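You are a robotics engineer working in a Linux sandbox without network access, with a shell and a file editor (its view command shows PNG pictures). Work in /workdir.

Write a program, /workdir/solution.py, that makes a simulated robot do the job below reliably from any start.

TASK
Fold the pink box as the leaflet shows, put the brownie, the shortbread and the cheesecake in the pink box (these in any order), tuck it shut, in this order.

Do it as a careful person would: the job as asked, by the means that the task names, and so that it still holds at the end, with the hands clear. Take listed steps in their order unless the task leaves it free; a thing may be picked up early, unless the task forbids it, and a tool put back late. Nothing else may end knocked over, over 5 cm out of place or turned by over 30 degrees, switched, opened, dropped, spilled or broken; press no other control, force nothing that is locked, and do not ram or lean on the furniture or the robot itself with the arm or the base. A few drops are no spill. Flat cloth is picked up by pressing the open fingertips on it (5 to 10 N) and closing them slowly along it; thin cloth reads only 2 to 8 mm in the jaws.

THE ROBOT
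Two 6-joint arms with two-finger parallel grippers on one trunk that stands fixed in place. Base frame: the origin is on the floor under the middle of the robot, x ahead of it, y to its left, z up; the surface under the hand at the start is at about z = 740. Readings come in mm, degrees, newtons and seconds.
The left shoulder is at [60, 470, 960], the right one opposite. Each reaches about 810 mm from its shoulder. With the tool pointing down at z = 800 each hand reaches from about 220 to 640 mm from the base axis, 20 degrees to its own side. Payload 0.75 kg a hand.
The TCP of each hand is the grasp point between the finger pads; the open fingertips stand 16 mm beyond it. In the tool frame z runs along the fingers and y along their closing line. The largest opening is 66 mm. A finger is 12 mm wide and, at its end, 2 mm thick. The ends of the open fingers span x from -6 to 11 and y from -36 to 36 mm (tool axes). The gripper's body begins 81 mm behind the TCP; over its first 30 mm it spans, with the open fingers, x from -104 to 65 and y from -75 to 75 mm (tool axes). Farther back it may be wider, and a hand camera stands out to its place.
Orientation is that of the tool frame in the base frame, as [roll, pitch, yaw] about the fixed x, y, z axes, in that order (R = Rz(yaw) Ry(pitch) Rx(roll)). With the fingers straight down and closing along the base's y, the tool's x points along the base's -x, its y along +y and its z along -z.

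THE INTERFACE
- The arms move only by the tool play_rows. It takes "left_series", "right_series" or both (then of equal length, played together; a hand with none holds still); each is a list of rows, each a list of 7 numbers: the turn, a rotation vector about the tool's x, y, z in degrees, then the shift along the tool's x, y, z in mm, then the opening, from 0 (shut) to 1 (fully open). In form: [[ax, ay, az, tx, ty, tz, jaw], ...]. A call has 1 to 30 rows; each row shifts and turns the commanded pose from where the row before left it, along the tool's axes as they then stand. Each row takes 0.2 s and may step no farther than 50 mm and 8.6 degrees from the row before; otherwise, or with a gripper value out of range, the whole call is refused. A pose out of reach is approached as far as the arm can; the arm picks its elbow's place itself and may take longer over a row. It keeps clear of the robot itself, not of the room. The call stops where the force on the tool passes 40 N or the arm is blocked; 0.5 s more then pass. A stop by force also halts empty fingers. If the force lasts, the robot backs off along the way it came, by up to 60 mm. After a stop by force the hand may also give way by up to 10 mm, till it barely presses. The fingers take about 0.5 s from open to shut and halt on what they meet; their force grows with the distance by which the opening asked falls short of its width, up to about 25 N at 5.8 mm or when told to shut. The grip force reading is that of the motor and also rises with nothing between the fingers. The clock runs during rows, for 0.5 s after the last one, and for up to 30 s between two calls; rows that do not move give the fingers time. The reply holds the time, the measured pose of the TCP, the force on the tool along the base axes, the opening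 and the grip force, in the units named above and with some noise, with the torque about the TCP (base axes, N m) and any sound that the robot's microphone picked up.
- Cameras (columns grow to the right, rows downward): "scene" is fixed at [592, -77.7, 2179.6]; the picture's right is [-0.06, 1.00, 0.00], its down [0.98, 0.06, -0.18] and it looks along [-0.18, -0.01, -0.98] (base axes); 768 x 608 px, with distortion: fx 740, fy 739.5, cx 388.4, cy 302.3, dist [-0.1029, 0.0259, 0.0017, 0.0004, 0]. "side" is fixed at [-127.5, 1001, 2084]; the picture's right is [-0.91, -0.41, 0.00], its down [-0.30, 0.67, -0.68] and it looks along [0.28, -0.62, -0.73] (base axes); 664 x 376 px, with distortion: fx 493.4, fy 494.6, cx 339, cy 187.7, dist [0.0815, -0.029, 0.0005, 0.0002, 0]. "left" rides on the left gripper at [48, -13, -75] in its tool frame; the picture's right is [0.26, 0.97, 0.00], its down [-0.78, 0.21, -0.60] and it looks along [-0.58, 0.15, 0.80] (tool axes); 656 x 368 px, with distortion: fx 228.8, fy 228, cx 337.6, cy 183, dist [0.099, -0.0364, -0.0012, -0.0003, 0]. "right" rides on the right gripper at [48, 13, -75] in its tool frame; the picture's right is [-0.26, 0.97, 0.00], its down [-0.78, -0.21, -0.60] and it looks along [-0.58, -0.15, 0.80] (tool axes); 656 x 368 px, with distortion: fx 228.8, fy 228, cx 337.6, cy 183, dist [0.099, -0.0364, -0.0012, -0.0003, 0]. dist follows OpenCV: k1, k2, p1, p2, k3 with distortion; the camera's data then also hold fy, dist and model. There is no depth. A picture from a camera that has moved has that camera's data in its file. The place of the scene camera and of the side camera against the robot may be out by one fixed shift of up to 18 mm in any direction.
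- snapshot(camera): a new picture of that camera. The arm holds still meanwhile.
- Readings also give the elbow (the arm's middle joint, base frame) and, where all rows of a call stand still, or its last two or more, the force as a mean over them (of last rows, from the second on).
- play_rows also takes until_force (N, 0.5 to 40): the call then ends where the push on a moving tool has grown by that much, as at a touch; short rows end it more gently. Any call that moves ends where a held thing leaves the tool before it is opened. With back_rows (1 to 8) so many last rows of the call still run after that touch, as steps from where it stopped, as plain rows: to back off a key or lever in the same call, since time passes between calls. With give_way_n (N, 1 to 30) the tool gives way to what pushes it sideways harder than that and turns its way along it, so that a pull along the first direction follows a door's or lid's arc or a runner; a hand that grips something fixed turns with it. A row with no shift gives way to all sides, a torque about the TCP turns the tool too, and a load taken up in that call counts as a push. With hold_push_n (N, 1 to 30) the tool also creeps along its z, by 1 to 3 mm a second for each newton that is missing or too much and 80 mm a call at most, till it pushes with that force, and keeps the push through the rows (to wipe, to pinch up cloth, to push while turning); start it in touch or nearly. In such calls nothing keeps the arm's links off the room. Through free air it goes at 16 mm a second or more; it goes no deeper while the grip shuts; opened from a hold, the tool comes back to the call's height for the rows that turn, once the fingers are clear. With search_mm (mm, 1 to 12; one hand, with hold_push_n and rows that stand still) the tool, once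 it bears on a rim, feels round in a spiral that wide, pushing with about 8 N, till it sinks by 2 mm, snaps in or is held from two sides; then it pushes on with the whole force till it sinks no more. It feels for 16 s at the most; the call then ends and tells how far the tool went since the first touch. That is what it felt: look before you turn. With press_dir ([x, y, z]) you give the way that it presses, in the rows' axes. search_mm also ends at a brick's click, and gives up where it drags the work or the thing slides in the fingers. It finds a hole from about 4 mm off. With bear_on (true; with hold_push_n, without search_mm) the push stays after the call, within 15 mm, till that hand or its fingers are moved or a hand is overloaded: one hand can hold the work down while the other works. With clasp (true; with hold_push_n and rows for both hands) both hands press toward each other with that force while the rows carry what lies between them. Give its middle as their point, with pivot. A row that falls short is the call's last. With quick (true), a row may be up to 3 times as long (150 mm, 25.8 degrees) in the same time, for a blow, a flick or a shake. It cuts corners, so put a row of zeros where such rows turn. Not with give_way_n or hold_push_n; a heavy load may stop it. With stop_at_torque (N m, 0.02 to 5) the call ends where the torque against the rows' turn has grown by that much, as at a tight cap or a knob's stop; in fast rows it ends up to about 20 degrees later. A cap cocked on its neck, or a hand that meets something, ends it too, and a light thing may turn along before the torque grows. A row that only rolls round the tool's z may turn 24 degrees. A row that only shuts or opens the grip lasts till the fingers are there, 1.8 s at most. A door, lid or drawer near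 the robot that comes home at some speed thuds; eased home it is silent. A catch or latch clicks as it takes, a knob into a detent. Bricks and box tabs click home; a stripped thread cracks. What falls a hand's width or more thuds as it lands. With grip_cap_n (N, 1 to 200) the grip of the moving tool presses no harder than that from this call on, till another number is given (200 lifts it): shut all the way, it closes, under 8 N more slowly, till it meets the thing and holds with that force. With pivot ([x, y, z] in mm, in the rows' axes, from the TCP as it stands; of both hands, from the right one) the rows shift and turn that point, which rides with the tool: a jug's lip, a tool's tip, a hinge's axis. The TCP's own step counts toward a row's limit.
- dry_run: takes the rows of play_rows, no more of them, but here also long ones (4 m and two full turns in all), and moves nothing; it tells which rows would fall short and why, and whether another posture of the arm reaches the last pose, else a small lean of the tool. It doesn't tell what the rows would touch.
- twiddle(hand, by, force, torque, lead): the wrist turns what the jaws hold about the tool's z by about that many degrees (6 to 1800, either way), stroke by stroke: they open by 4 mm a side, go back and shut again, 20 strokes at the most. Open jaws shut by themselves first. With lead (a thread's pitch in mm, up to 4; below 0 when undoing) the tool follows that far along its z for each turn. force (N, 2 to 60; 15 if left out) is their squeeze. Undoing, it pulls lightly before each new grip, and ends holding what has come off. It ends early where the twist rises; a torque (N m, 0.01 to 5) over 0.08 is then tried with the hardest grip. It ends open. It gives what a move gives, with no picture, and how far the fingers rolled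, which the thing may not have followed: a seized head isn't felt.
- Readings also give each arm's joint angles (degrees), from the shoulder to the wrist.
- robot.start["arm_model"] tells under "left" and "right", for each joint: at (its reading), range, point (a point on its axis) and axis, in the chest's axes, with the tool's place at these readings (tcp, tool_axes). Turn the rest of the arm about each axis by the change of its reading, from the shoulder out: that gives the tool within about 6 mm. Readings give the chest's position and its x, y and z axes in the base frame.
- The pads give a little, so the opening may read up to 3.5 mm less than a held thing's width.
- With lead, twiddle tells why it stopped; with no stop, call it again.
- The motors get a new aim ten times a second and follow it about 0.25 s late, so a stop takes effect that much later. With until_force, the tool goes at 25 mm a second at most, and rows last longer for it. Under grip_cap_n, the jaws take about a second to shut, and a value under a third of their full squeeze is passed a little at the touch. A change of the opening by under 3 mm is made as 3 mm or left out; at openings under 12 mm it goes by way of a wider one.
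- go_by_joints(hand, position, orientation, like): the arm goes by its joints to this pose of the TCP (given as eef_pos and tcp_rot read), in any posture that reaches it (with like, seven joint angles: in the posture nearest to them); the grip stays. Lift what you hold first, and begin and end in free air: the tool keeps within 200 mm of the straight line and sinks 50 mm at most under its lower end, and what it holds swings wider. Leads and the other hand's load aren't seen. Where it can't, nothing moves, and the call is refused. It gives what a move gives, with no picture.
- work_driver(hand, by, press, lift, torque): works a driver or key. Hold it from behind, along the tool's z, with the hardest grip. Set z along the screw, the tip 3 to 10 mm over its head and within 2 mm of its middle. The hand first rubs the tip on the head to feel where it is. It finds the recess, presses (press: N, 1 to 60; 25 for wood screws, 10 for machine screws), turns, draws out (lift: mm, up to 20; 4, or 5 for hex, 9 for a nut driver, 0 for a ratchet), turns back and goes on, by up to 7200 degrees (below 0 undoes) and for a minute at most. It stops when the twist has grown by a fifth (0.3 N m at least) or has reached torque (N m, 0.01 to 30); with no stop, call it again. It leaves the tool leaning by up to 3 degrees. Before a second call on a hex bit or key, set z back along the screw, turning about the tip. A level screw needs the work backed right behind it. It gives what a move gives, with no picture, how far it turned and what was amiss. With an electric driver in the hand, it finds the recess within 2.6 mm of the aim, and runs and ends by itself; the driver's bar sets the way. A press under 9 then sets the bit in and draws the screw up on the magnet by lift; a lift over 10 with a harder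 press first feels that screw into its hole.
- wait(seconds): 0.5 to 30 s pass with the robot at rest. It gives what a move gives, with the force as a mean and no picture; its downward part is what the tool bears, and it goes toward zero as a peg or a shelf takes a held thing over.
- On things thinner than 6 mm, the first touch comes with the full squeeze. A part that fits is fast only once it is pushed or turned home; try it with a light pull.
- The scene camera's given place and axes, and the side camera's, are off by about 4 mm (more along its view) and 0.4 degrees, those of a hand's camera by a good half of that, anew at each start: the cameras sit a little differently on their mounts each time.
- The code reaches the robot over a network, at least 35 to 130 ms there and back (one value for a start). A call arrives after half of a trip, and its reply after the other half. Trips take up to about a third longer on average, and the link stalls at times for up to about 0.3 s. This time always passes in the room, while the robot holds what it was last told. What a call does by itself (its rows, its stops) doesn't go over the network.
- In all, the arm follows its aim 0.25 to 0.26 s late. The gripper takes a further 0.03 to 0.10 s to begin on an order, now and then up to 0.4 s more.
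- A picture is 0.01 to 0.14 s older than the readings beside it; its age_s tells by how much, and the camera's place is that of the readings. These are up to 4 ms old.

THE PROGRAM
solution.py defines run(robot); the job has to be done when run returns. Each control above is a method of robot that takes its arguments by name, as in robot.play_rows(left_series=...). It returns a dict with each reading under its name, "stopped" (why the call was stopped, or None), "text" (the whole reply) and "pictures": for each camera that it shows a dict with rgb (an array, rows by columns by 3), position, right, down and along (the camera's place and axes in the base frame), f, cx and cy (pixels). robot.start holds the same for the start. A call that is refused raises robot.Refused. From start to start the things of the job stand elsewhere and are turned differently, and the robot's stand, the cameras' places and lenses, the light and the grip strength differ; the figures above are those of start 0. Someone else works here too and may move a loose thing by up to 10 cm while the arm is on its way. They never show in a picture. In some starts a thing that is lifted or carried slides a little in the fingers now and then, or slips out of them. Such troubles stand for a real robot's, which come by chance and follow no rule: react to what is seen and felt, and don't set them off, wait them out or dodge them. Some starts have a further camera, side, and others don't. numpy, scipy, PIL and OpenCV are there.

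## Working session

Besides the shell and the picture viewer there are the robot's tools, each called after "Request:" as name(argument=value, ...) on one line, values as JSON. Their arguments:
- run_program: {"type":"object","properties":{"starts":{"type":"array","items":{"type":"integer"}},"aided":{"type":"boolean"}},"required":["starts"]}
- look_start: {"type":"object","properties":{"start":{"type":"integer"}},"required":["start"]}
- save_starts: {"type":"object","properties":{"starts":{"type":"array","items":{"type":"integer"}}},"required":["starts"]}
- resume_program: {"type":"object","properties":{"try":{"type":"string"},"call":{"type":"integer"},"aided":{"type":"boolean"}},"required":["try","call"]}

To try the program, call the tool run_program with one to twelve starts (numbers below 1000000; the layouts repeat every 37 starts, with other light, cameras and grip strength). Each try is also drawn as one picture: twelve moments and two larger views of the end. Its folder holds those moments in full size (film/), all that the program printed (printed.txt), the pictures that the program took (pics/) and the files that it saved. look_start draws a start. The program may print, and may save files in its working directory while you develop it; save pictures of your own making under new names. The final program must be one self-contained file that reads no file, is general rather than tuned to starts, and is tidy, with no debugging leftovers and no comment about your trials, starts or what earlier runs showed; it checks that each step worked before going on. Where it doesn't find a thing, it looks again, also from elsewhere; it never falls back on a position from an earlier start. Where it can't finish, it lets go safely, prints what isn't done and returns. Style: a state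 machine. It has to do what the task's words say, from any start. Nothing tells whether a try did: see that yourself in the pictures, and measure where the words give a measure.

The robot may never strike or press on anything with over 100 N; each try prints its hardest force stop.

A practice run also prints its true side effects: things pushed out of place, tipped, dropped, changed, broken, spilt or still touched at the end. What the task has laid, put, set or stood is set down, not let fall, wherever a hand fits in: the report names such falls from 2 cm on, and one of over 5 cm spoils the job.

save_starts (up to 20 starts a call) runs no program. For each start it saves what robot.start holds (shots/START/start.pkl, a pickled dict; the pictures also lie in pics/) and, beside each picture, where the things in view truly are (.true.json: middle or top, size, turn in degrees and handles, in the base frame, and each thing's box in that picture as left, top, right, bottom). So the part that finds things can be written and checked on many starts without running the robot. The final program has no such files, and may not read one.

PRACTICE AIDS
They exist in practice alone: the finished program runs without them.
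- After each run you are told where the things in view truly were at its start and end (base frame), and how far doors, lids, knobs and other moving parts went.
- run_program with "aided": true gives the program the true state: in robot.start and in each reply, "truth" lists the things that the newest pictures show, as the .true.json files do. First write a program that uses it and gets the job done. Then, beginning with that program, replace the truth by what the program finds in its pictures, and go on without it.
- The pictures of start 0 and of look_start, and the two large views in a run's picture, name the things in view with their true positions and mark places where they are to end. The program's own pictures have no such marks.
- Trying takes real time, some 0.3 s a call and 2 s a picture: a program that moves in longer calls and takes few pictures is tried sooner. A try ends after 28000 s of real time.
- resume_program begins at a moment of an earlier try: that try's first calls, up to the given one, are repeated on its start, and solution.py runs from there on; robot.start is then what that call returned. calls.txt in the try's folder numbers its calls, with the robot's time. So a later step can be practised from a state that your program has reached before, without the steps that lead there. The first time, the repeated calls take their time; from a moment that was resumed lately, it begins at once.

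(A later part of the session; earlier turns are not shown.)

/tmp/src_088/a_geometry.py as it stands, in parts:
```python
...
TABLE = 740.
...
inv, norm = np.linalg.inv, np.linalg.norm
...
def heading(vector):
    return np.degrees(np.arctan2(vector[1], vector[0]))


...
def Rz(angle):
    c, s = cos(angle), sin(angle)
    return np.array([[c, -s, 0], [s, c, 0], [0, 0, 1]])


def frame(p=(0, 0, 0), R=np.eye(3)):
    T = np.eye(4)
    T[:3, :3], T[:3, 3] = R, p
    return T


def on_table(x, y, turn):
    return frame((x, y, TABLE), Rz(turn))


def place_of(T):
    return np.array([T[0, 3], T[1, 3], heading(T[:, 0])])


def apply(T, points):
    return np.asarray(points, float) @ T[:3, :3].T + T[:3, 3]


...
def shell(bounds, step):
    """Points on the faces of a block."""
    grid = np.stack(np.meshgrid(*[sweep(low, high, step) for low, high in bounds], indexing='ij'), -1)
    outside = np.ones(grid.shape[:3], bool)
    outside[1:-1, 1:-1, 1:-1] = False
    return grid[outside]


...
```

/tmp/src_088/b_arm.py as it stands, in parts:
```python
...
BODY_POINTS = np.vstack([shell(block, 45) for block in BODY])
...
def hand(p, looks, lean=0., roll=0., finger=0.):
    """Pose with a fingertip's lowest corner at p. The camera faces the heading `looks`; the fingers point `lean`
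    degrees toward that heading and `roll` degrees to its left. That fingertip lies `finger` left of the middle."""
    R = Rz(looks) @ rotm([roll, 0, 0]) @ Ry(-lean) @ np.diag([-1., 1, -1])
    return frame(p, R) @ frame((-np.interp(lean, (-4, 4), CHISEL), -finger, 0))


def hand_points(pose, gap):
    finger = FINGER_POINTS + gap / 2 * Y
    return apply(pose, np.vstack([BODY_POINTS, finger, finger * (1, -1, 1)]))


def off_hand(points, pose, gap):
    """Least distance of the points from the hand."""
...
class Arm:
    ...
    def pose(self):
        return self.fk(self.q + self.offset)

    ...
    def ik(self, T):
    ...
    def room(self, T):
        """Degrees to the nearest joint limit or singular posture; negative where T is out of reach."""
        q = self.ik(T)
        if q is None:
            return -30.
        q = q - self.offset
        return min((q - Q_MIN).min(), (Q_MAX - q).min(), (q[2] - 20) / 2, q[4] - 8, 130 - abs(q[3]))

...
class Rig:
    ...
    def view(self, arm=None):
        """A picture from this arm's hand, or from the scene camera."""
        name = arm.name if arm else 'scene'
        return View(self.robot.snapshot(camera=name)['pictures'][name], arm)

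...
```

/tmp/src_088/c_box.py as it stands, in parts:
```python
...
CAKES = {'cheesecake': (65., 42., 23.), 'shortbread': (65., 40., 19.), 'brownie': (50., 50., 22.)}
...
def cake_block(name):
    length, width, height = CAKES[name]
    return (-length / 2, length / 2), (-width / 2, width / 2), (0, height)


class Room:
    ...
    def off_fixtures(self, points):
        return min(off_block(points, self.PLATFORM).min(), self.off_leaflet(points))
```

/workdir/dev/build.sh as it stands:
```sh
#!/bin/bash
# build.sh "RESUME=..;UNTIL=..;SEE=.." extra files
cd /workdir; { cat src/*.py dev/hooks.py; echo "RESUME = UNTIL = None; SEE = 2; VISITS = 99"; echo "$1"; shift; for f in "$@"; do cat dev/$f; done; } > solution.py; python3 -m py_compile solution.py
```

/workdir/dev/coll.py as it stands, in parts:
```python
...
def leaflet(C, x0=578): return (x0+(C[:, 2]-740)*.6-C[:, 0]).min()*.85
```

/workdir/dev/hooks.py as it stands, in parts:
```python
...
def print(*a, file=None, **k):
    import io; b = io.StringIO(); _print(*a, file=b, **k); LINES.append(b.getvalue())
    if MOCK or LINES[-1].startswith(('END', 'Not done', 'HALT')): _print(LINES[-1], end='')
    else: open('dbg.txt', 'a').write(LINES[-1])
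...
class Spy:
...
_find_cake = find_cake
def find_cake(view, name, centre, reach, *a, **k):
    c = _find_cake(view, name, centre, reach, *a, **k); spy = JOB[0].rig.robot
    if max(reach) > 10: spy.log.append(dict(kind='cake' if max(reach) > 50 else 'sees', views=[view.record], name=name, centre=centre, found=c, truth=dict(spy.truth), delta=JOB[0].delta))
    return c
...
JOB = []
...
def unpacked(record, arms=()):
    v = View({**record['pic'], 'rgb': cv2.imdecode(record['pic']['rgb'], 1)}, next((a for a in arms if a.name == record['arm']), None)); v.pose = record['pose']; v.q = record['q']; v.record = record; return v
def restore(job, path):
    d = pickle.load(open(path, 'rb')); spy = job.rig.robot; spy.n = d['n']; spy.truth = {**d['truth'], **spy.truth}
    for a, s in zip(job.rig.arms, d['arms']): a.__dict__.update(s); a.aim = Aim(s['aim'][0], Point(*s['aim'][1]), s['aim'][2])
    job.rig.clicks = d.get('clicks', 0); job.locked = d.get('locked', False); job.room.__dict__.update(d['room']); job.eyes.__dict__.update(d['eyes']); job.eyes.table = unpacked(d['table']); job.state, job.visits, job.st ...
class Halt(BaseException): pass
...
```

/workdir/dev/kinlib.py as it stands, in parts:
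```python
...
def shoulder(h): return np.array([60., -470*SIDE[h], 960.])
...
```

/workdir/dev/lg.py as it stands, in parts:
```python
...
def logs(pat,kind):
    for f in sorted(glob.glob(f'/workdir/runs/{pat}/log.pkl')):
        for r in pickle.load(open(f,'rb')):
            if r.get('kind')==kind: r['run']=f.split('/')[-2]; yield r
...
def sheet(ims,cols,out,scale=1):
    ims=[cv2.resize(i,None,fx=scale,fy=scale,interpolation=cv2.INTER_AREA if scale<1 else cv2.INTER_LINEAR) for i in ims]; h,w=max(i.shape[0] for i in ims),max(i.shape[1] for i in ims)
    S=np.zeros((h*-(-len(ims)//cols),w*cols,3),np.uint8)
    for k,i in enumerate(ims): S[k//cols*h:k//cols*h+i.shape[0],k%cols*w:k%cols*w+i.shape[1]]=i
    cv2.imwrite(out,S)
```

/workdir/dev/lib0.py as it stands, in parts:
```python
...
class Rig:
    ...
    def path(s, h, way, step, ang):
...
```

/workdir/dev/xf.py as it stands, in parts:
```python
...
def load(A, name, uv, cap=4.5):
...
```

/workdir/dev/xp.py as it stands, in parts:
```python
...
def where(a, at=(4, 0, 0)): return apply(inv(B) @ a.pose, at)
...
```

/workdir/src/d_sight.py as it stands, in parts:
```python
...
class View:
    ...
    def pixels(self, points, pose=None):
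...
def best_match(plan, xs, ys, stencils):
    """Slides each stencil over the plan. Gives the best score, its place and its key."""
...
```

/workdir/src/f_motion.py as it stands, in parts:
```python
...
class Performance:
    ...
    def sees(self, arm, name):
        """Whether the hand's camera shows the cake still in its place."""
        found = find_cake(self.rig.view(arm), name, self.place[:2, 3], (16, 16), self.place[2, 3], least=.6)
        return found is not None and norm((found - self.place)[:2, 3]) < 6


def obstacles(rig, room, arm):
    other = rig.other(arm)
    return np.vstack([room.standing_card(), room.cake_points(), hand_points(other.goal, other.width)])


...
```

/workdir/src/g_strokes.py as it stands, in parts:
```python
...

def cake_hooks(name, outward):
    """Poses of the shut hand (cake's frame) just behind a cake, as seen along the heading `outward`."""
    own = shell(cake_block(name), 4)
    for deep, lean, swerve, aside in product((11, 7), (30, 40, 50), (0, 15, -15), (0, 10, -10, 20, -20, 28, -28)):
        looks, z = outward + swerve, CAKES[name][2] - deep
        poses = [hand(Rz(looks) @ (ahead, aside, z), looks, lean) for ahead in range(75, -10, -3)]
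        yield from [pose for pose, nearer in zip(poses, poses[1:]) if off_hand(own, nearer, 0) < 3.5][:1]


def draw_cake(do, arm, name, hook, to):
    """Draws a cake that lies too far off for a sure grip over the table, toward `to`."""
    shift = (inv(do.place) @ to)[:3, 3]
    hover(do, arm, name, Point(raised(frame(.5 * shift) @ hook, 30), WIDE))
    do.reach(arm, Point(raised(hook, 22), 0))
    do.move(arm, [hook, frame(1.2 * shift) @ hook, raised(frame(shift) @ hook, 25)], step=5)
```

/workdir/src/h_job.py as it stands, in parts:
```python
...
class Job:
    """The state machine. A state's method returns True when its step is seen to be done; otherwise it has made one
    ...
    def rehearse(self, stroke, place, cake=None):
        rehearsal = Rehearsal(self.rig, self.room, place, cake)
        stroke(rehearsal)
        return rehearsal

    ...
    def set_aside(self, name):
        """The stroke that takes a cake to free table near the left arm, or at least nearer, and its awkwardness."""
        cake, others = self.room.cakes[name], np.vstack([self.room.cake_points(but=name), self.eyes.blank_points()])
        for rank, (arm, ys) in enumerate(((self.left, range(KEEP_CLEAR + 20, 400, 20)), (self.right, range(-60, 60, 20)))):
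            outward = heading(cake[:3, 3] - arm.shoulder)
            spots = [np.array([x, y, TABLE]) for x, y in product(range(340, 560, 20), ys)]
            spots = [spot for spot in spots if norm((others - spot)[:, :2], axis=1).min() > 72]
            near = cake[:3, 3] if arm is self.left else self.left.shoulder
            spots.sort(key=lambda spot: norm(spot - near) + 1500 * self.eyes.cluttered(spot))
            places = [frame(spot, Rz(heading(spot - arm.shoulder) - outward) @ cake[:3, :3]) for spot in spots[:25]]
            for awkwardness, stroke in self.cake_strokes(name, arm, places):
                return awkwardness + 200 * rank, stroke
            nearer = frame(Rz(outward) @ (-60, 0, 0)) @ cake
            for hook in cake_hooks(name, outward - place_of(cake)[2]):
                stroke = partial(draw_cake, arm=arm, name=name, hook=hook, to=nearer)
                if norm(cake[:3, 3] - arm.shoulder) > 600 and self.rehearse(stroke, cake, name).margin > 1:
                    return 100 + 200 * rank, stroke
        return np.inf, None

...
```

View /workdir/runs/091_start89/film.png

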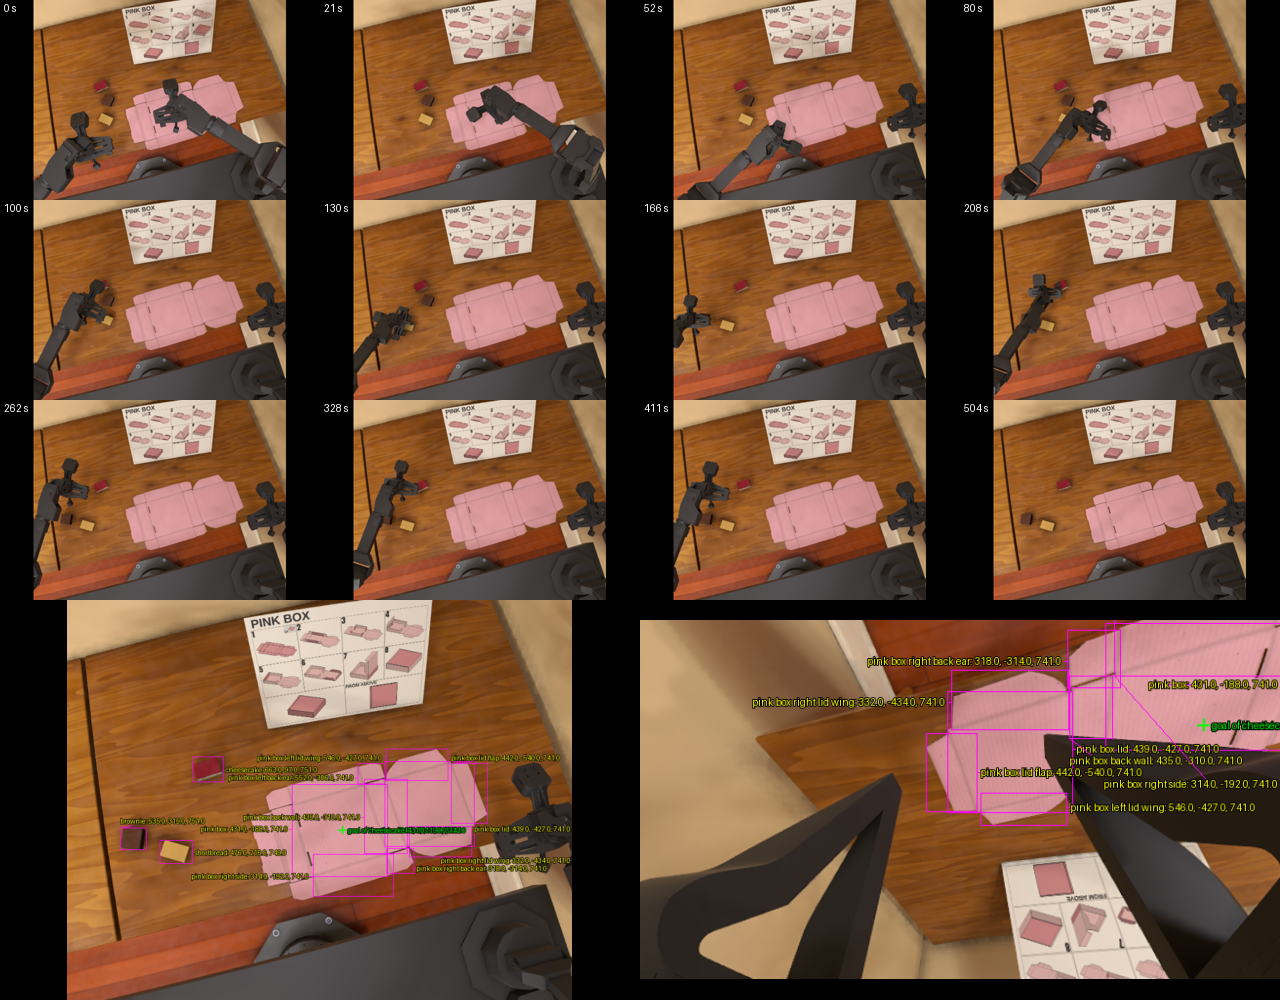

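```bash
cd /workdir; cat src/d_sight.py; cat dev/lg.py; ls dev/cs*.py; sed -n 12,200p runs/091_start89/dbg.txt | grep -v "no longer\|cake cheese" | cut -c1-150 | tail -22
```

```text
# ------------------------------------------------------------------------------------------------ sight
# Colour of each cake's top against the table's: log of red, then of green and blue over red.
CAKE_TINTS = {'cheesecake': (0, -.8, .18), 'shortbread': (.34, .24, .39), 'brownie': (-.43, .025, .46)}
TINT_SPREAD = np.array([.3, .09, .22])
SIGHT = np.array([-sin(17), 0, cos(17)])        # the middle of what the open fingers leave free, in tool axes


def camera_pose(picture):
    axes = np.stack([picture['right'], picture['down'], picture['along']], 1)
    return frame(picture['position'], Rotation.from_matrix(axes).as_matrix())


def viewing(arm, eye, target, looks):
    """Hand pose that has the camera at `eye` and the target in its free field."""
    R = hand((0, 0, 0), looks)[:3, :3]
    axis = np.cross(R @ SIGHT, unit(target - eye))
    R = rotm(unit(axis) * np.degrees(np.arcsin(min(1, norm(axis))))) @ R
    return frame(eye - R @ arm.mount[:3, 3], R)


class View:
    """One picture with the pose of its camera. Its colours are split into shares of pink card, wood and grey."""

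    def __init__(self, picture, arm=None):
        self.arm, self.q = arm, arm and arm.q
        self.pose = arm.pose @ arm.mount if arm else camera_pose(picture)
        self.focal = np.array([picture['f'], picture.get('fy', picture['f'])])
        self.centre = np.array([picture['cx'], picture['cy']])
        self.distortion = picture.get('dist', np.zeros(5))
        self.rgb = cv2.GaussianBlur(picture['rgb'].astype(np.float32), (0, 0), .7)
        r, g, b = np.moveaxis(self.rgb + 2, -1, 0)
        self.table_colour = self.typical((b < .66 * g) & (r > 1.3 * g) & (r > 45), (130, 80, 32))
        pink = self.typical((b > .85 * g) & (r > 1.2 * g) & (r > 90), (190, 130, 135))
        self.shares = self.rgb @ inv(np.array([pink, self.table_colour, (128, 128, 128)])).astype(np.float32)
        self.pink, self.wood, self.grey = np.moveaxis(self.shares, -1, 0).copy()
        self.free = np.ones_like(self.pink)                  # 0 where the fingers hide the room

    def typical(self, mask, usual):
        return np.median(self.rgb[mask][::3], 0) if mask.sum() > 1500 else np.array(usual, np.float32)

    def pixels(self, points, pose=None):
        p = apply(inv(self.pose if pose is None else pose), points)
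        x, y = np.moveaxis(np.clip(p[..., :2] / np.maximum(p[..., 2:], 1e-3), -1.9, 1.9), -1, 0)
        k1, k2, p1, p2, k3 = self.distortion
        r2 = np.minimum(x * x + y * y, 3.2)
        gain = 1 + r2 * (k1 + r2 * (k2 + r2 * k3))
        return self.centre + self.focal * np.stack([x * gain + 2 * p1 * x * y + p2 * (r2 + 2 * x * x),
                                                    y * gain + 2 * p2 * x * y + p1 * (r2 + 2 * y * y)], -1)

    @staticmethod
    def sample(image, pixels):
        return cv2.remap(image, pixels.astype(np.float32), None, cv2.INTER_LINEAR)

    def plan(self, image, xs, ys, z):
        """The image laid out on a level plane, its rows at xs and its columns at ys."""
        return self.sample(image, self.pixels(np.stack(np.broadcast_arrays(xs[:, None], ys, z), -1)))

    def cast(self, points, z):
        """Where the camera sees these points against a level plane."""
        eye = self.pose[:3, 3]
        return (eye + (points - eye) * (z - eye[2]) / (points[:, 2:] - eye[2]))[:, :2]

    def tint(self):
        """Colours against the wood's, half of it that nearby, so that glare and shade count for less."""
        weight = np.float32((self.wood > .45) & (self.wood > 3 * abs(self.pink)) & (self.wood > self.grey))[..., None]
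        size = int(60 * self.focal[0] / (self.pose[2, 3] - TABLE))
        sums = np.dstack([self.rgb * weight, weight])
        sums = cv2.blur(cv2.blur(sums, (size, size)), (size, size)) + np.float32([*self.table_colour, 1])
        t = np.log((self.rgb + 4) / (sums[..., :3] / sums[..., 3:] + 4))
        return t - t[..., :1] * np.float32([0, 1, 1])

    def is_pink(self):
        return (self.pink > .3) & (self.pink > 1.5 * self.wood) & (self.pink > self.grey)

    def is_wood(self):
        return (self.wood > .25) & (self.wood > 2 * abs(self.pink)) & (self.wood > 1.5 * self.grey)


def window(centre, reach, size, mm):
    """Where to sample a plan, so that a stencil of this half size can slide as far as `reach` from `centre`."""
    return [middle + mm * np.arange(-size - half // mm, size + half // mm + 1) for middle, half in zip(centre, reach)]


def best_match(plan, xs, ys, stencils):
    """Slides each stencil over the plan. Gives the best score, its place and its key."""
    found = []
    for key, stencil in stencils.items():
        _, score, _, (column, row) = cv2.minMaxLoc(cv2.matchTemplate(plan, stencil, cv2.TM_CCORR))
        found.append((score, xs[row + len(stencil) // 2], ys[column + len(stencil) // 2], key))
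    return max(found)


def edge_field(plan, faint):
    """Two channels that tell how plainly, and which way, an edge runs through each point of a plan."""
    dx, dy = np.gradient(np.atleast_3d(plan), axis=(0, 1))
    xx, yy, xy = (cv2.GaussianBlur((a * b).sum(-1), (0, 0), .8) for a, b in ((dx, dx), (dy, dy), (dx, dy)))
    return np.dstack([xx - yy, 2 * xy]) / (xx + yy + faint ** 2)[..., None]


def painted(outlines, size, mm):
    """A square stencil that is 1 inside these outlines."""
    stencil = np.zeros((2 * size + 1, 2 * size + 1), np.uint8)
    for outline in outlines:
        cv2.fillPoly(stencil, [np.int32(np.round(16 * (outline[:, ::-1] / mm + size)))], 1, shift=4)
    return stencil.astype(np.float32)


def find_box(view, angles, centre, reach, turns, mm=4.):
    """Rough pose of the box by its outline, or None."""
    faces = [apply(pose, PANELS[name].face) for name, pose in unfolded(angles).items()]
    stencils = {}
    for turn in turns:
        pose = on_table(*centre, turn)
        stencil = painted([view.cast(apply(pose, face), TABLE) - centre for face in faces], int(420 / mm), mm)
        stencils[turn] = stencil / stencil.sum()
    xs, ys = window(centre, reach, int(420 / mm), mm)
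    score, *place = best_match(view.plan(np.float32(view.is_pink()) - view.is_wood(), xs, ys, TABLE), xs, ys, stencils)
    return on_table(*place) if score > .55 else None


def find_cake(view, name, centre, reach, foot=TABLE, mm=1., least=1.05):
    """Pose of a cake by the colour and the edges of its top, or None."""
    length, width, height = CAKES[name]
    size, stencils = int(52 / mm), {}
    xs, ys = window(centre, reach, size, mm)
    tint, own = view.plan(view.tint(), xs, ys, foot + height) / TINT_SPREAD, CAKE_TINTS[name] / TINT_SPREAD
    share = np.clip(tint @ own / (own @ own), 0, 1.3)
    likeness = np.minimum(share, 1) * np.exp(-(norm(tint - share[..., None] * own, axis=-1) / 2) ** 4)
    edges = edge_field(view.plan(np.log(view.rgb + 12), xs, ys, foot + height), .015 * mm)
    grid = mm * np.stack(np.mgrid[-size:size + 1, -size:size + 1], -1)
    for turn in np.arange(0, 90 if length == width else 180, 2. * mm):
        beyond = abs(grid @ Rz(turn)[:2, :2]) - (length / 2, width / 2)
        outside = beyond.max(-1)
        top, ring, rim = outside < -2, abs(outside - 6) < 4, np.exp(-(outside / mm) ** 2)
        across = rim / rim.sum() * np.sign(beyond[..., 0] - beyond[..., 1])
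        stencils[turn] = np.float32(np.dstack([top / top.sum() - .25 * ring / ring.sum(),
                                               across * cos(2 * turn), across * sin(2 * turn)]))
    score, x, y, turn = best_match(np.float32(np.dstack([likeness, edges])), xs, ys, stencils)
    view.score = score
    return frame((x, y, foot), Rz(turn)) if score > least else None


def find_leaflet(view, mm=3.):
    """The foot of the leaflet, which is the near edge of a large white patch: its pose and half its length."""
    xs, ys = np.arange(420, 790, mm), np.arange(-700, 350, mm)
    tint = view.tint()
    white = view.plan(np.float32((tint[..., 0] > -.1) & (tint[..., 1] > .3) & (tint[..., 2] > .95)), xs, ys, TABLE)
    white = cv2.morphologyEx(np.uint8(white > .5), cv2.MORPH_CLOSE, np.ones((5, 5), np.uint8))
    white = cv2.morphologyEx(white, cv2.MORPH_OPEN, np.ones((3, 3), np.uint8))
    patches = [patch for patch in cv2.findContours(white, cv2.RETR_EXTERNAL, cv2.CHAIN_APPROX_NONE)[0]
               if np.ptp(patch[:, 0, 0]) * mm > 150]
    if not patches:
        return None
    hull = cv2.convexHull(min(patches, key=lambda patch: patch[:, 0, 1].min()))
    corners = cv2.approxPolyDP(hull, 2, True)[:, 0, ::-1] * mm + (xs[0], ys[0])
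    a, b = max(zip(corners, np.roll(corners, -1, 0)), key=lambda edge: edge[1][1] - edge[0][1])
    pose = on_table(*(a + b) / 2, heading(b - a) - 90)
    return pose, norm(b - a) / 2 + 5
import sys,pickle,numpy as np,glob
G={'__name__':'sol'}; exec(open('/workdir/solution.py').read(),G); globals().update({k:v for k,v in G.items() if k not in('print','__name__')})
def logs(pat,kind):
    for f in sorted(glob.glob(f'/workdir/runs/{pat}/log.pkl')):
        for r in pickle.load(open(f,'rb')):
            if r.get('kind')==kind: r['run']=f.split('/')[-2]; yield r
def img(rec): return cv2.imdecode(rec['pic']['rgb'],1)[...,::-1].copy()
def sheet(ims,cols,out,scale=1):
    ims=[cv2.resize(i,None,fx=scale,fy=scale,interpolation=cv2.INTER_AREA if scale<1 else cv2.INTER_LINEAR) for i in ims]; h,w=max(i.shape[0] for i in ims),max(i.shape[1] for i in ims)
    S=np.zeros((h*-(-len(ims)//cols),w*cols,3),np.uint8)
    for k,i in enumerate(ims): S[k//cols*h:k//cols*h+i.shape[0],k%cols*w:k%cols*w+i.shape[1]]=i
    cv2.imwrite(out,S)
dev/cs.py
dev/cs2.py
dev/cs3.py
  > 133 264s draw_cake left cheesecake [610. 139. 102.] margin 5
    sees 139 cheesecake False 0.96 true [-0.7  0.4 -0.5]
  > 145 286s draw_cake left cheesecake [610. 139. 102.] margin 5
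    sees 151 cheesecake False 1.03 true [-0.7  0.4 -0.5]
  > 157 307s draw_cake left cheesecake [610. 139. 102.] margin 5
    sees 163 cheesecake False 0.93 true [-0.7  0.4 -0.5]
  > 169 328s draw_cake left cheesecake [612. 138. 102.] margin 3
    sees 175 cheesecake False 0.92 true [  1.3 -14.6  -0.5]
Trouble (set the cakes aside): the cheesecake cannot be taken
Trouble (set the cakes aside): the cheesecake cannot be taken
Trouble (set the cakes aside): the cheesecake cannot be taken
Trouble (set the cakes aside): the cheesecake cannot be taken
Trouble (set the cakes aside): the cheesecake cannot be taken
Trouble (set the cakes aside): the cheesecake cannot be taken
Trouble (set the cakes aside): the cheesecake cannot be taken
Trouble (set the cakes aside): the cheesecake cannot be taken
Trouble (set the cakes aside): the cheesecake cannot be taken
Trouble (set the cakes aside): the cheesecake cannot be taken
Trouble (set the cakes aside): the cheesecake cannot be taken
Trouble (set the cakes aside): the cheesecake cannot be taken
Trouble (set the cakes aside): the cheesecake cannot be taken
Trouble (set the cakes aside): the cheesecake cannot be taken
```

```bash
cd /workdir; cat > /tmp/v1.py <<'EOF'
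import sys; sys.path.insert(0,'/workdir/dev'); from lg import *
ims=[]
for r in logs('091_start89','sees'):
    if r['name']!='cheesecake': continue
    v=unpacked(r['views'][0]); im=img(r['views'][0]); t=r['truth']['cheesecake']
    def draw(T,c):
        L,W,Hh=CAKES['cheesecake']; P=apply(T,np.array([(a*L/2,b*W/2,Hh) for a,b in((1,1),(1,-1),(-1,-1),(-1,1))])); cv2.polylines(im,[np.int32(v.pixels(P))],True,c,1)
    draw(on_table(*(np.array(t['centre'][:2])+r['delta'][:2]),t['yaw']),(0,255,0))
    if r['found'] is not None: draw(r['found'],(0,255,255)); print(place_of(r['found']),r['centre'],v.pose[:3,3])
    ims.append(im)
sheet([ims[0],ims[-1]],2,'/tmp/a.png')
EOF
python3 /tmp/v1.py
```

```text
[672. 113.  98.] [661. 108.] [589.5 153.6 818. ]
[671. 112.  98.] [662. 108.] [590.1 151.5 816.5]
[672. 112.  98.] [661. 108.] [589.  151.4 817.6]
[666. 112.  98.] [661. 108.] [587.6 152.3 815.1]
[672. 112. 100.] [661. 108.] [589.  151.9 818. ]
[669. 112.  98.] [661. 108.] [587.9 151.7 818. ]
[674. 113. 100.] [661. 108.] [589.2 151.8 818. ]
[678.  95.  96.] [663. 107.] [591.1 151.2 818.8]
```

View /tmp/a.png

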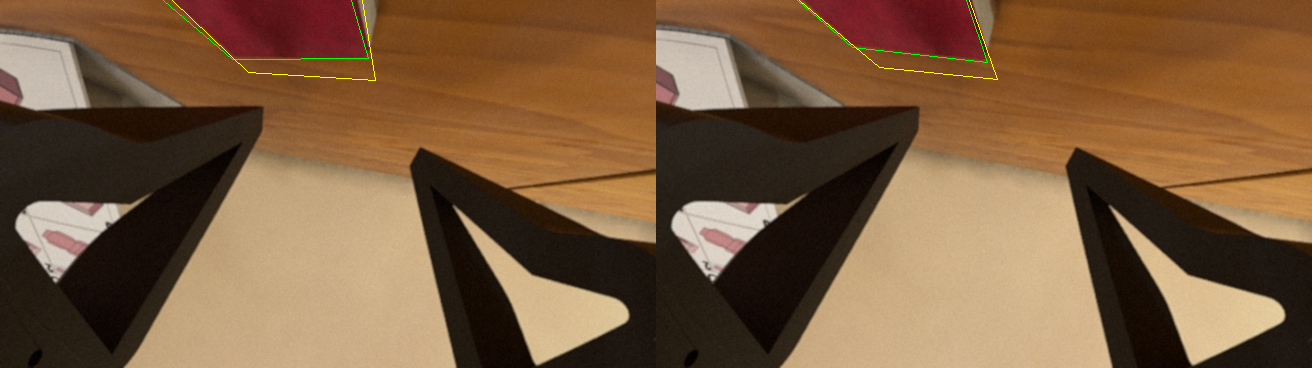

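```bash
cd /workdir; cat > /tmp/v2.py <<'EOF'
import sys; sys.path.insert(0,'/workdir/dev'); from lg import *
for d in pickle.load(open('/workdir/runs/091_start89/dyn.pkl','rb')):
    if 160<=d['n']<=180:
        r=d['arms']['left']; c=d['truth'].get('cheesecake'); print(d['n'],r['goal'][:3,3].round(),r['goal'][:3,2].round(2).tolist(),r['F'],c and (c['centre'],c['yaw']))
class R: start=pickle.load(open('/workdir/shots/0/start.pkl','rb')); Refused=Exception
spy=Spy(R); job=Job(spy); JOB[:]=[job]
import os
ck=sorted(glob.glob('/workdir/runs/091_start89/ck_*.pkl'),key=lambda f:int(f.split('_')[-1][:-4]))
restore(job,ck[-1]); room=job.room; name='cheesecake'; cake=room.cakes[name]; print(place_of(cake),place_of(room.leaflet[0]),room.leaflet[1])
arm=job.left; outward=heading(cake[:3,3]-arm.shoulder); nearer=frame(Rz(outward)@(-60,0,0))@cake
rows=[]
for hook in cake_hooks(name,outward-place_of(cake)[2]):
    P=cake@hook; st=partial(draw_cake,arm=arm,name=name,hook=hook,to=nearer); pts=hand_points(P,0)
    rows.append((job.rehearse(st,cake,name).margin,3*arm.room(P),room.off_fixtures(pts),3*(pts[:len(BODY_POINTS),2].min()-TABLE)+10,*arm.ik(P).round(),*hook[:3,3].round()) if arm.ik(P) is not None else (-99,))
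for r in sorted(rows)[::-1][:12]: print(np.round(r))
EOF
python3 /tmp/v2.py; sed -n '/^class Room/,$p' src/c_box.py
```

```text
160 [687. 138. 794.] [0.74, -0.21, -0.64] [8.4, -4.7, -4.4] ([659.0, 113.0, 751.0], 102.0)
161 [687. 138. 794.] [0.74, -0.21, -0.64] [-0.9, -0.6, -2.5] ([659.0, 113.0, 751.0], 102.0)
162 [687. 138. 794.] [0.74, -0.21, -0.64] [4.0, -3.0, -4.2] ([659.0, 113.0, 751.0], 102.0)
164 [687. 136. 795.] [0.74, -0.22, -0.64] [2.0, -1.1, -2.6] ([659.0, 113.0, 751.0], 102.0)
165 [654. 146. 848.] [0.74, -0.22, -0.64] [2.9, -0.4, -4.5] ([659.0, 113.0, 751.0], 102.0)
166 [604. 157. 914.] [0.21, -0.13, -0.97] [1.6, -1.2, 0.3] ([659.0, 113.0, 751.0], 102.0)
168 [644. 134. 818.] [0.32, -0.19, -0.93] [-2.5, 0.7, 2.1] ([659.0, 113.0, 751.0], 102.0)
170 [689. 137. 794.] [0.74, -0.21, -0.64] [0.9, -0.9, -2.6] ([663.0, 97.0, 751.0], 94.0)
171 [689. 137. 794.] [0.74, -0.21, -0.64] [4.3, -3.0, -4.0] ([663.0, 97.0, 751.0], 94.0)
172 [689. 137. 794.] [0.74, -0.21, -0.64] [7.0, -4.2, -3.4] ([663.0, 97.0, 751.0], 94.0)
173 [689. 137. 794.] [0.74, -0.21, -0.64] [9.0, -4.6, -3.8] ([663.0, 97.0, 751.0], 94.0)
174 [689. 137. 794.] [0.74, -0.21, -0.64] [4.3, -1.4, 0.1] ([663.0, 97.0, 751.0], 94.0)
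176 [689. 136. 796.] [0.74, -0.22, -0.64] [6.9, -4.8, -3.1] ([663.0, 97.0, 751.0], 94.0)
177 [656. 146. 849.] [0.74, -0.22, -0.64] [-0.4, 0.6, -3.8] ([663.0, 97.0, 751.0], 94.0)
178 [606. 156. 914.] [0.21, -0.13, -0.97] [-2.8, 1.1, 0.6] ([663.0, 97.0, 751.0], 94.0)
180 [640. 123. 825.] [0.38, -0.24, -0.89] [0.0, 0.9, 1.1] ([663.0, 97.0, 751.0], 94.0)
[664.  93.  94.] [ 724.5 -290.5   -4.5] 214.15185870558264
[ -6.  -6. 143.  94.  32.  72.  36. -28.  26.  36.  10. -53.  24.]
[ -8.  -7. 151.  94.  29.  73.  35.   5.  23.  -7.  -2. -51.  24.]
[-13. -13. 142.  94.  33.  75.  31. -27.  28.  34.   1. -53.  24.]
[-16. -16. 141.  94.  30.  75.  29.   3.  26.  -4. -12. -51.  24.]
[-25. -25. 134.  94.  34.  79.  23. -25.  32.  32.  -9. -52.  24.]
[-27. -27. 101.  94.  32.  79.  21.  22.  32. -29. -62. -15.  24.]
[-99]
[-99]
[-99]
[-99]
[-99]
[-99]
class Room:
    """What is known of the box, of the cakes and of what the hands must keep clear of."""
    PLATFORM = ((-300, 180), (-800, 800), (0, 832))          # the robot's own stand

    def __init__(self):
        self.box = None                                      # pose of the box frame
        self.angles = dict.fromkeys(CREASES, 0.)
        self.expected = {}                                   # angles that a stroke should have left, not yet seen
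        self.cakes = {}                                      # pose of each cake, at the middle of its foot
        self.leaflet = None                                  # pose of the middle of its foot, and half its width
        self.table_from = None                               # the table is known to reach this near the robot

    def shapes(self):
        """The box's angles if the last stroke worked, and if it did not."""
        return [{**self.angles, **self.expected}] + [self.angles] * bool(self.expected)

    def standing_card(self):
        points = np.vstack([card_points(angles) for angles in self.shapes()])
        return apply(self.box, points[points[:, 2] > 7]) if self.box is not None else np.zeros((0, 3))

    def cake_points(self, but=None):
        return np.vstack([np.zeros((0, 3))] + [apply(pose, shell(cake_block(name), 8))
                                               for name, pose in self.cakes.items() if name != but])

    def off_leaflet(self, points):
        if self.leaflet is None:
            return np.inf
        pose, half = self.leaflet
        x, y, z = apply(inv(pose), points).T
        return np.max([.85 * (.6 * z - x), abs(y) - half, z - 300], 0).min()

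    def off_fixtures(self, points):
        return min(off_block(points, self.PLATFORM).min(), self.off_leaflet(points))
```

```bash
cd /workdir; python3 - <<'EOF'
import sys; sys.path.insert(0,'dev'); from ed import *
sub(D,"""    score, x, y, turn = best_match(np.float32(np.dstack([likeness, edges])), xs, ys, stencils)
""","""    pictured = cv2.erode(view.plan(np.ones_like(view.pink), xs, ys, foot + height), np.ones((7, 7))) > .99
    plan = np.where(pictured[..., None], np.dstack([likeness, edges]), (.5, 0, 0))
    score, x, y, turn = best_match(np.float32(plan), xs, ys, stencils)
""")
cut(G,"def cake_hooks","def draw_cake",'''def cake_hooks(name, outward):
    """Poses of the shut hand (cake's frame) just behind a cake, as seen along the heading `outward`, and last,
    for where the arm does not reach that far, lightly on its top."""
    own, height = shell(cake_block(name), 4), CAKES[name][2]
    for deep, lean, swerve, aside in product((11, 7), (30, 40, 50), (0, 15, -15), (0, 10, -10, 20, -20, 28, -28)):
        looks = outward + swerve
        poses = [hand(Rz(looks) @ (ahead, aside, height - deep), looks, lean) for ahead in range(75, -10, -3)]
        yield from [pose for pose, nearer in zip(poses, poses[1:]) if off_hand(own, nearer, 0) < 3.5][:1]
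    for ahead, lean in product((10, 0, -10), (40, 50)):
        yield hand(Rz(outward) @ (ahead, 0, height - 3), outward, lean)


''')
EOF
dev/build.sh "SEE=2"; cat > /tmp/v3.py <<'EOF'
import sys; sys.path.insert(0,'/workdir/dev'); from lg import *
out=[]
for pat in ('088*','091*'):
  for r in logs(pat,'sees'):
    v=unpacked(r['views'][0]); t=r['truth'][r['name']]; true=np.array(t['centre'][:2])+r['delta'][:2]
    f=_find_cake(v,r['name'],r['centre'],(16,16),TABLE,least=.6); e=norm(f[:2,3]-r['centre']) if f is not None else -1; e0=norm(r['found'][:2,3]-r['centre']) if r['found'] is not None else -1
    moved=norm(true-r['centre']); out.append((moved,e,v.score))
    if moved>5 or e>4 or e<0 or abs(e-e0)>1.5: print(r['run'],r['name'],'moved %.0f old %.1f new %.1f score %.2f'%(moved,e0,e,v.score))
o=np.array(out); print(len(o),np.percentile(o[o[:,0]<5,2],[0,5,50]))
EOF
python3 /tmp/v3.py; ls runs/091_start89/ck_* | tail -30 | tr '\n' ' '
```

```text
runs/091_start89/ck_105.pkl runs/091_start89/ck_117.pkl runs/091_start89/ck_129.pkl runs/091_start89/ck_141.pkl runs/091_start89/ck_153.pkl runs/091_start89/ck_165.pkl runs/091_start89/ck_177.pkl runs/091_start89/ck_181.pkl runs/091_start89/ck_185.pkl runs/091_start89/ck_189.pkl runs/091_start89/ck_193.pkl runs/091_start89/ck_197.pkl runs/091_start89/ck_201.pkl runs/091_start89/ck_205.pkl runs/091_start89/ck_209.pkl runs/091_start89/ck_213.pkl runs/091_start89/ck_217.pkl runs/091_start89/ck_221.pkl runs/091_start89/ck_225.pkl runs/091_start89/ck_229.pkl runs/091_start89/ck_3.pkl runs/091_start89/ck_42.pkl runs/091_start89/ck_63.pkl runs/091_start89/ck_84.pkl runs/091_start89/ck_93.pkl Traceback (most recent call last):
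  File "/tmp/v3.py", line 6, in <module>
    f=_find_cake(v,r['name'],r['centre'],(16,16),TABLE,least=.6); e=norm(f[:2,3]-r['centre']) if f is not None else -1; e0=norm(r['found'][:2,3]-r['centre']) if r['found'] is not None else -1
      ^^^^^^^^^^
NameError: name '_find_cake' is not defined. Did you mean: 'find_cake'?
```

```bash
cd /workdir; sed -i "s/f=_find_cake/f=G['_find_cake']/" /tmp/v3.py; python3 /tmp/v3.py
```

```text
088_start38 brownie moved 74 old -1.0 new -1.0 score 0.52
088_start46 brownie moved 4 old -1.0 new 1.0 score 0.88
088_start46 brownie moved 4 old -1.0 new 1.0 score 0.93
088_start46 cheesecake moved 7 old 1.4 new 1.4 score 1.47
088_start46 cheesecake moved 6 old 1.0 new 1.0 score 1.49
088_start46 shortbread moved 6 old 0.0 new 0.0 score 1.28
088_start46 brownie moved 3 old -1.0 new 1.4 score 0.88
088_start46 brownie moved 4 old -1.0 new 1.0 score 0.91
088_start46 brownie moved 4 old -1.0 new 1.0 score 0.91
088_start46 brownie moved 4 old -1.0 new 1.0 score 0.96
088_start46 brownie moved 4 old -1.0 new 1.0 score 0.90
088_start46 brownie moved 4 old -1.0 new 1.0 score 0.92
088_start46 brownie moved 4 old -1.0 new 1.0 score 0.93
088_start46 brownie moved 4 old -1.0 new 1.0 score 0.95
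088_start46 brownie moved 4 old -1.0 new 1.0 score 0.93
088_start46 brownie moved 4 old -1.0 new 1.0 score 0.92
088_start46 brownie moved 4 old -1.0 new 1.0 score 0.92
088_start46 brownie moved 4 old -1.0 new 1.0 score 0.91
088_start46 brownie moved 3 old -1.0 new 1.0 score 0.91
088_start46 brownie moved 4 old -1.0 new 1.0 score 0.93
088_start46 brownie moved 4 old -1.0 new 1.0 score 0.95
088_start50 shortbread moved 5 old 2.8 new 2.8 score 1.00
088_start50 shortbread moved 8 old 1.4 new 1.0 score 1.55
088_start50 brownie moved 6 old 0.0 new 1.0 score 1.48
088_start65 shortbread moved 5 old 0.0 new 0.0 score 1.65
088_start65 shortbread moved 66 old -1.0 new -1.0 score 0.24
088_start65 shortbread moved 6 old 2.0 new 2.0 score 1.61
088_start65 brownie moved 5 old 1.0 new 1.4 score 1.48
088_start77 shortbread moved 69 old -1.0 new -1.0 score 0.30
091_start80 cheesecake moved 6 old 1.0 new 1.0 score 1.49
091_start80 cheesecake moved 3 old 5.1 new 5.1 score 1.30
091_start80 cheesecake moved 5 old 1.0 new 1.0 score 1.74
091_start80 brownie moved 70 old -1.0 new -1.0 score 0.30
091_start80 brownie moved 7 old 1.0 new 1.0 score 1.35
091_start83 brownie moved 99 old -1.0 new -1.0 score 0.42
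091_start83 cheesecake moved 6 old 0.0 new 0.0 score 1.73
091_start83 cheesecake moved 6 old 1.4 new 1.4 score 1.73
091_start83 shortbread moved 5 old 1.4 new 1.4 score 1.59
091_start86 brownie moved 70 old -1.0 new -1.0 score 0.36
091_start89 cheesecake moved 1 old 12.1 new 3.6 score 1.01
091_start89 cheesecake moved 2 old 9.8 new 3.6 score 1.01
091_start89 cheesecake moved 1 old 11.7 new 2.8 score 1.02
091_start89 cheesecake moved 1 old 6.4 new 2.8 score 1.07
091_start89 cheesecake moved 1 old 11.7 new 2.2 score 1.04
091_start89 cheesecake moved 1 old 8.9 new 2.8 score 1.07
091_start89 cheesecake moved 1 old 13.9 new 3.6 score 1.02
091_start89 cheesecake moved 15 old 19.2 new 13.0 score 1.00
168 [0.9 0.9 1.6]
```

```bash
cd /workdir; python3 - <<'EOF'
import sys; sys.path.insert(0,'dev'); from ed import *
cut(F,'''        """Whether the hand's camera shows the cake still in its place."""''',"def obstacles",'''        """Whether the hand's camera shows the cake still in its place. If it was missed there before and then found
        again from above, this view is a poor one and does not count."""
        spot = self.place[:2, 3]
        found = find_cake(self.rig.view(arm), name, spot, (16, 16), self.place[2, 3], least=.6)
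        there = (found is not None and norm(found[:2, 3] - spot) < 6) or norm(self.room.missed_at - spot) < 5
        self.room.missed_at = np.zeros(2) if there else spot
        return there


''')
sub(C,"        self.leaflet = None  ","        self.missed_at = np.zeros(2)                         # where a hand last failed to see its cake\n        self.leaflet = None  ")
EOF
dev/build.sh "SEE=2;RESUME='091_start89/ck_181.pkl';UNTIL='lay the blank straight'"; sed -i 's/^    job.rig.clicks = d.get/    job.rig.clicks = d.get/' dev/hooks.py; echo ok
```

```text
ok
```

Request:
resume_program(try="091_start89", call=181, aided=true)

```text
start 89: the program ran to its end; ended at 681 s after 218 calls; force stops 0; side effects: none; picture: runs/092_start89/film.png
truly, at the start (base frame, mm): pink box middle [431.0, -188.0, 741.0], turned -178.0 degrees; brownie middle [577.0, 93.0, 751.0], turned -35.0 degrees; pink box inside top [431.0, -190.0, 743.0], turned -178.0 degrees; shortbread middle [484.0, 121.0, 749.0], turned -127.0 degrees; cheesecake middle [659.0, 113.0, 751.0], turned 102.0 degrees; pink box right side middle [314.0, -192.0, 741.0], turned to 0.0 degrees (shut 90.0, open 0.0); pink box front wall middle [427.0, -66.0, 741.0], turned to -0.0 degrees (shut 90.0, open 0.0); pink box right front ear middle [311.0, -69.0, 741.0], turned to -0.0 degrees (shut 90.0, open 0.0); pink box back wall middle [435.0, -310.0, 741.0], turned to -0.0 degrees (shut 90.0, open 0.0); pink box right back ear middle [318.0, -314.0, 741.0], turned to 0.0 degrees (shut 90.0, open 0.0); pink box wall top middle [427.0, -37.0, 741.0], turned to -0.0 degrees (shut 90.0, open 0.0); pink box left side middle [548.0, -185.0, 741.0], turned to 0.0 degrees (shut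 90.0, open 0.0); pink box inner wall middle [426.0, -9.0, 741.0], turned to 0.0 degrees (shut 90.0, open 0.0); pink box left front ear middle [544.0, -62.0, 741.0], turned to -0.0 degrees (shut 90.0, open 0.0); pink box left back ear middle [552.0, -306.0, 741.0], turned to 0.0 degrees (shut 90.0, open 0.0); pink box lid middle [439.0, -427.0, 741.0], turned to 0.0 degrees (shut 90.0, open 0.0)
truly, at the end (base frame, mm): pink box middle [431.0, -188.0, 741.0], turned -178.0 degrees; brownie middle [535.0, 315.0, 751.0], turned -17.0 degrees; pink box inside top [431.0, -190.0, 743.0], turned -178.0 degrees; shortbread middle [476.0, 216.0, 749.0], turned -120.0 degrees; cheesecake middle [663.0, 97.0, 751.0], turned 94.0 degrees; pink box right lid wing middle [332.0, -434.0, 741.0], turned to 0.0 degrees (shut 90.0, open 0.0); pink box lid middle [439.0, -427.0, 741.0], turned to 0.0 degrees (shut 90.0, open 0.0); pink box lid flap middle [442.0, -540.0, 741.0], turned to 0.0 degrees (shut 90.0, open 0.0); pink box right back ear middle [318.0, -314.0, 741.0], turned to 0.0 degrees (shut 90.0, open 0.0); pink box back wall middle [435.0, -310.0, 741.0], turned to -0.0 degrees (shut 90.0, open 0.0); pink box left lid wing middle [546.0, -427.0, 741.0], turned to 0.0 degrees (shut 90.0, open 0.0); pink box right side middle [314.0, -192.0, 741.0], turned to 0.0 degrees (shut 90.0, open 0.0); pink box left back ear middle [552.0, -306.0, 741.0], turned to 0.0 degrees (shut 90.0, open 0.0)
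truly, parts that move: pink box right side turns from 90 (shut) to 0 (open) degrees: 0 at the start, 0 to 0 on the way, 0 at the end; pink box front wall turns from 90 (shut) to 0 (open) degrees: -0 at the start, -0 to -0 on the way, -0 at the end; pink box right front ear turns from 90 (shut) to 0 (open) degrees: -0 at the start, -0 to -0 on the way, -0 at the end; pink box back wall turns from 90 (shut) to 0 (open) degrees: -0 at the start, -0 to -0 on the way, -0 at the end; pink box right back ear turns from 90 (shut) to 0 (open) degrees: 0 at the start, 0 to 0 on the way, 0 at the end; pink box wall top turns from 90 (shut) to 0 (open) degrees: -0 at the start, -0 to -0 on the way, -0 at the end; pink box left side turns from 90 (shut) to 0 (open) degrees: 0 at the start, 0 to 0 on the way, 0 at the end; pink box inner wall turns from 90 (shut) to 0 (open) degrees: 0 at the start, 0 to 0 on the way, 0 at the end
Not done: set the cakes aside, lay the blank straight, raise the far side, raise the near side, turn in the far back ear, turn in the near back ear, turn in the near front ear, turn in the far front ear, raise the inner wall, lock the front wall, raise the far wing, raise the flap, raise the near wing, square the near back ear, square the far back ear, raise the back wall, put in the cheesecake, put in the shortbread, put in the brownie, tuck the box shut
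END set the cakes aside troubles 13 visits 1 1 24 calls 399 sim 681 real 158 cpu 49
```

```bash
cd /workdir; head -8 runs/092_start89/dbg.txt | cut -c1-200; cat >> /tmp/v2.py <<'EOF'
print('---')
for hook in list(cake_hooks(name,outward-place_of(cake)[2]))[-6:]:
    P=cake@hook; st=partial(draw_cake,arm=arm,name=name,hook=hook,to=nearer); print(job.rehearse(st,cake,name).margin,3*arm.room(P),arm.ik(P),arm.offset, norm(P[:2,3]-arm.shoulder[:2]))
EOF
python3 /tmp/v2.py | tail -7
```

```text
    cake cheesecake [663.0, 97.0, 751.0] 0 err [-0.3  0.6  0. ]
  > 185 356s draw_cake left cheesecake [613. 125.  94.] margin 3
    sees 191 cheesecake True 1.77 true [ 0.3 -0.6 -0.5]
Trouble (set the cakes aside): the left arm cannot reach that far
    cake cheesecake [663.0, 97.0, 751.0] 0 err [-0.3 -0.4  0. ]
  > 200 377s draw_cake left cheesecake [613. 124.  94.] margin 2
    sees 206 cheesecake True 1.78 true [ 0.3  0.4 -0.5]
Trouble (set the cakes aside): the left arm cannot reach that far
---
2.616916635552357 2.616916635552357 [32.  69.3 35.8 -0.  34.8  0. ] [-0.5  0.2 -0.1  2.8 -1.6 -0.1] 729.8909600109702
-158.25279317778873 20.078056671684628 [32.  63.5 53.1 -0.  13.4  0. ] [-0.5  0.2 -0.1  2.8 -1.6 -0.1] 728.621414626616
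13.887157209245231 13.887157209245231 [32.  65.6 43.5 -0.  30.9  0. ] [-0.5  0.2 -0.1  2.8 -1.6 -0.1] 719.8909600109702
-158.2527931777889 13.39910169043961 [32.  61.1 58.  -0.  10.8  0. ] [-0.5  0.2 -0.1  2.8 -1.6 -0.1] 718.621414626616
16.96636351943628 22.96130688953584 [32.  62.5 49.7 -0.  27.7  0. ] [-0.5  0.2 -0.1  2.8 -1.6 -0.1] 709.8909600109702
-158.252793177789 6.218913792863068 [32.  59.  62.6 -0.   8.4  0. ] [-0.5  0.2 -0.1  2.8 -1.6 -0.1] 708.621414626616
```

```bash
cd /workdir; python3 - <<'EOF'
import sys; sys.path.insert(0,'dev'); from ed import *
sub(H,"self.rehearse(stroke, cake, name).margin > 1:\n                    return 100","self.rehearse(stroke, cake, name).margin > 4:\n                    return 100")
EOF
dev/build.sh "SEE=2;RESUME='091_start89/ck_181.pkl';UNTIL='lay the blank straight';VISITS=18"; echo ok
```

```text
ok
```

Request:
resume_program(try="091_start89", call=181, aided=true)

```text
start 89: the program ran to its end; ended at 581 s after 139 calls; force stops 0; side effects: none; picture: runs/093_start89/film.png
truly, at the start (base frame, mm): pink box middle [431.0, -188.0, 741.0], turned -178.0 degrees; brownie middle [577.0, 93.0, 751.0], turned -35.0 degrees; pink box inside top [431.0, -190.0, 743.0], turned -178.0 degrees; shortbread middle [484.0, 121.0, 749.0], turned -127.0 degrees; cheesecake middle [659.0, 113.0, 751.0], turned 102.0 degrees; pink box right side middle [314.0, -192.0, 741.0], turned to 0.0 degrees (shut 90.0, open 0.0); pink box front wall middle [427.0, -66.0, 741.0], turned to -0.0 degrees (shut 90.0, open 0.0); pink box right front ear middle [311.0, -69.0, 741.0], turned to -0.0 degrees (shut 90.0, open 0.0); pink box back wall middle [435.0, -310.0, 741.0], turned to -0.0 degrees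 (shut 90.0, open 0.0); pink box right back ear middle [318.0, -314.0, 741.0], turned to 0.0 degrees (shut 90.0, open 0.0); pink box wall top middle [427.0, -37.0, 741.0], turned to -0.0 degrees (shut 90.0, open 0.0); pink box left side middle [548.0, -185.0, 741.0], turned to 0.0 degrees (shut 90.0, open 0.0); pink box inner wall middle [426.0, -9.0, 741.0], turned to 0.0 degrees (shut 90.0, open 0.0); pink box left front ear middle [544.0, -62.0, 741.0], turned to -0.0 degrees (shut 90.0, open 0.0); pink box left back ear middle [552.0, -306.0, 741.0], turned to 0.0 degrees (shut 90.0, open 0.0); pink box lid middle [439.0, -427.0, 741.0], turned to 0.0 degrees (shut 90.0, open 0.0)
truly, at the end (base frame, mm): pink box middle [431.0, -188.0, 741.0], turned -178.0 degrees; brownie middle [535.0, 315.0, 751.0], turned -17.0 degrees; pink box inside top [431.0, -190.0, 743.0], turned -178.0 degrees; shortbread middle [476.0, 216.0, 749.0], turned -120.0 degrees; cheesecake middle [663.0, 97.0, 751.0], turned 94.0 degrees; pink box right lid wing middle [332.0, -434.0, 741.0], turned to 0.0 degrees (shut 90.0, open 0.0); pink box left front ear middle [544.0, -62.0, 741.0], turned to -0.0 degrees (shut 90.0, open 0.0); pink box inner wall middle [426.0, -9.0, 741.0], turned to 0.0 degrees (shut 90.0, open 0.0); pink box lid middle [439.0, -427.0, 741.0], turned to 0.0 degrees (shut 90.0, open 0.0); pink box wall top middle [427.0, -37.0, 741.0], turned to -0.0 degrees (shut 90.0, open 0.0); pink box lid flap middle [442.0, -540.0, 741.0], turned to 0.0 degrees (shut 90.0, open 0.0); pink box right back ear middle [318.0, -314.0, 741.0], turned to 0.0 degrees (shut 90.0, open 0.0); pink box front wall middle [427.0, -66.0, 741.0], turned to -0.0 degrees (shut 90.0,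 open 0.0); pink box back wall middle [435.0, -310.0, 741.0], turned to -0.0 degrees (shut 90.0, open 0.0); pink box left lid wing middle [546.0, -427.0, 741.0], turned to 0.0 degrees (shut 90.0, open 0.0); pink box left side middle [548.0, -185.0, 741.0], turned to 0.0 degrees (shut 90.0, open 0.0)
truly, parts that move: pink box right side turns from 90 (shut) to 0 (open) degrees: 0 at the start, 0 to 0 on the way, 0 at the end; pink box front wall turns from 90 (shut) to 0 (open) degrees: -0 at the start, -0 to -0 on the way, -0 at the end; pink box right front ear turns from 90 (shut) to 0 (open) degrees: -0 at the start, -0 to -0 on the way, -0 at the end; pink box back wall turns from 90 (shut) to 0 (open) degrees: -0 at the start, -0 to -0 on the way, -0 at the end; pink box right back ear turns from 90 (shut) to 0 (open) degrees: 0 at the start, 0 to 0 on the way, 0 at the end; pink box wall top turns from 90 (shut) to 0 (open) degrees: -0 at the start, -0 to -0 on the way, -0 at the end; pink box left side turns from 90 (shut) to 0 (open) degrees: 0 at the start, 0 to 0 on the way, 0 at the end; pink box inner wall turns from 90 (shut) to 0 (open) degrees: 0 at the start, 0 to 0 on the way, 0 at the end
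HALT call 320
END set the cakes aside troubles 0 visits 1 1 19 calls 320 sim 581 real 110 cpu 31
```

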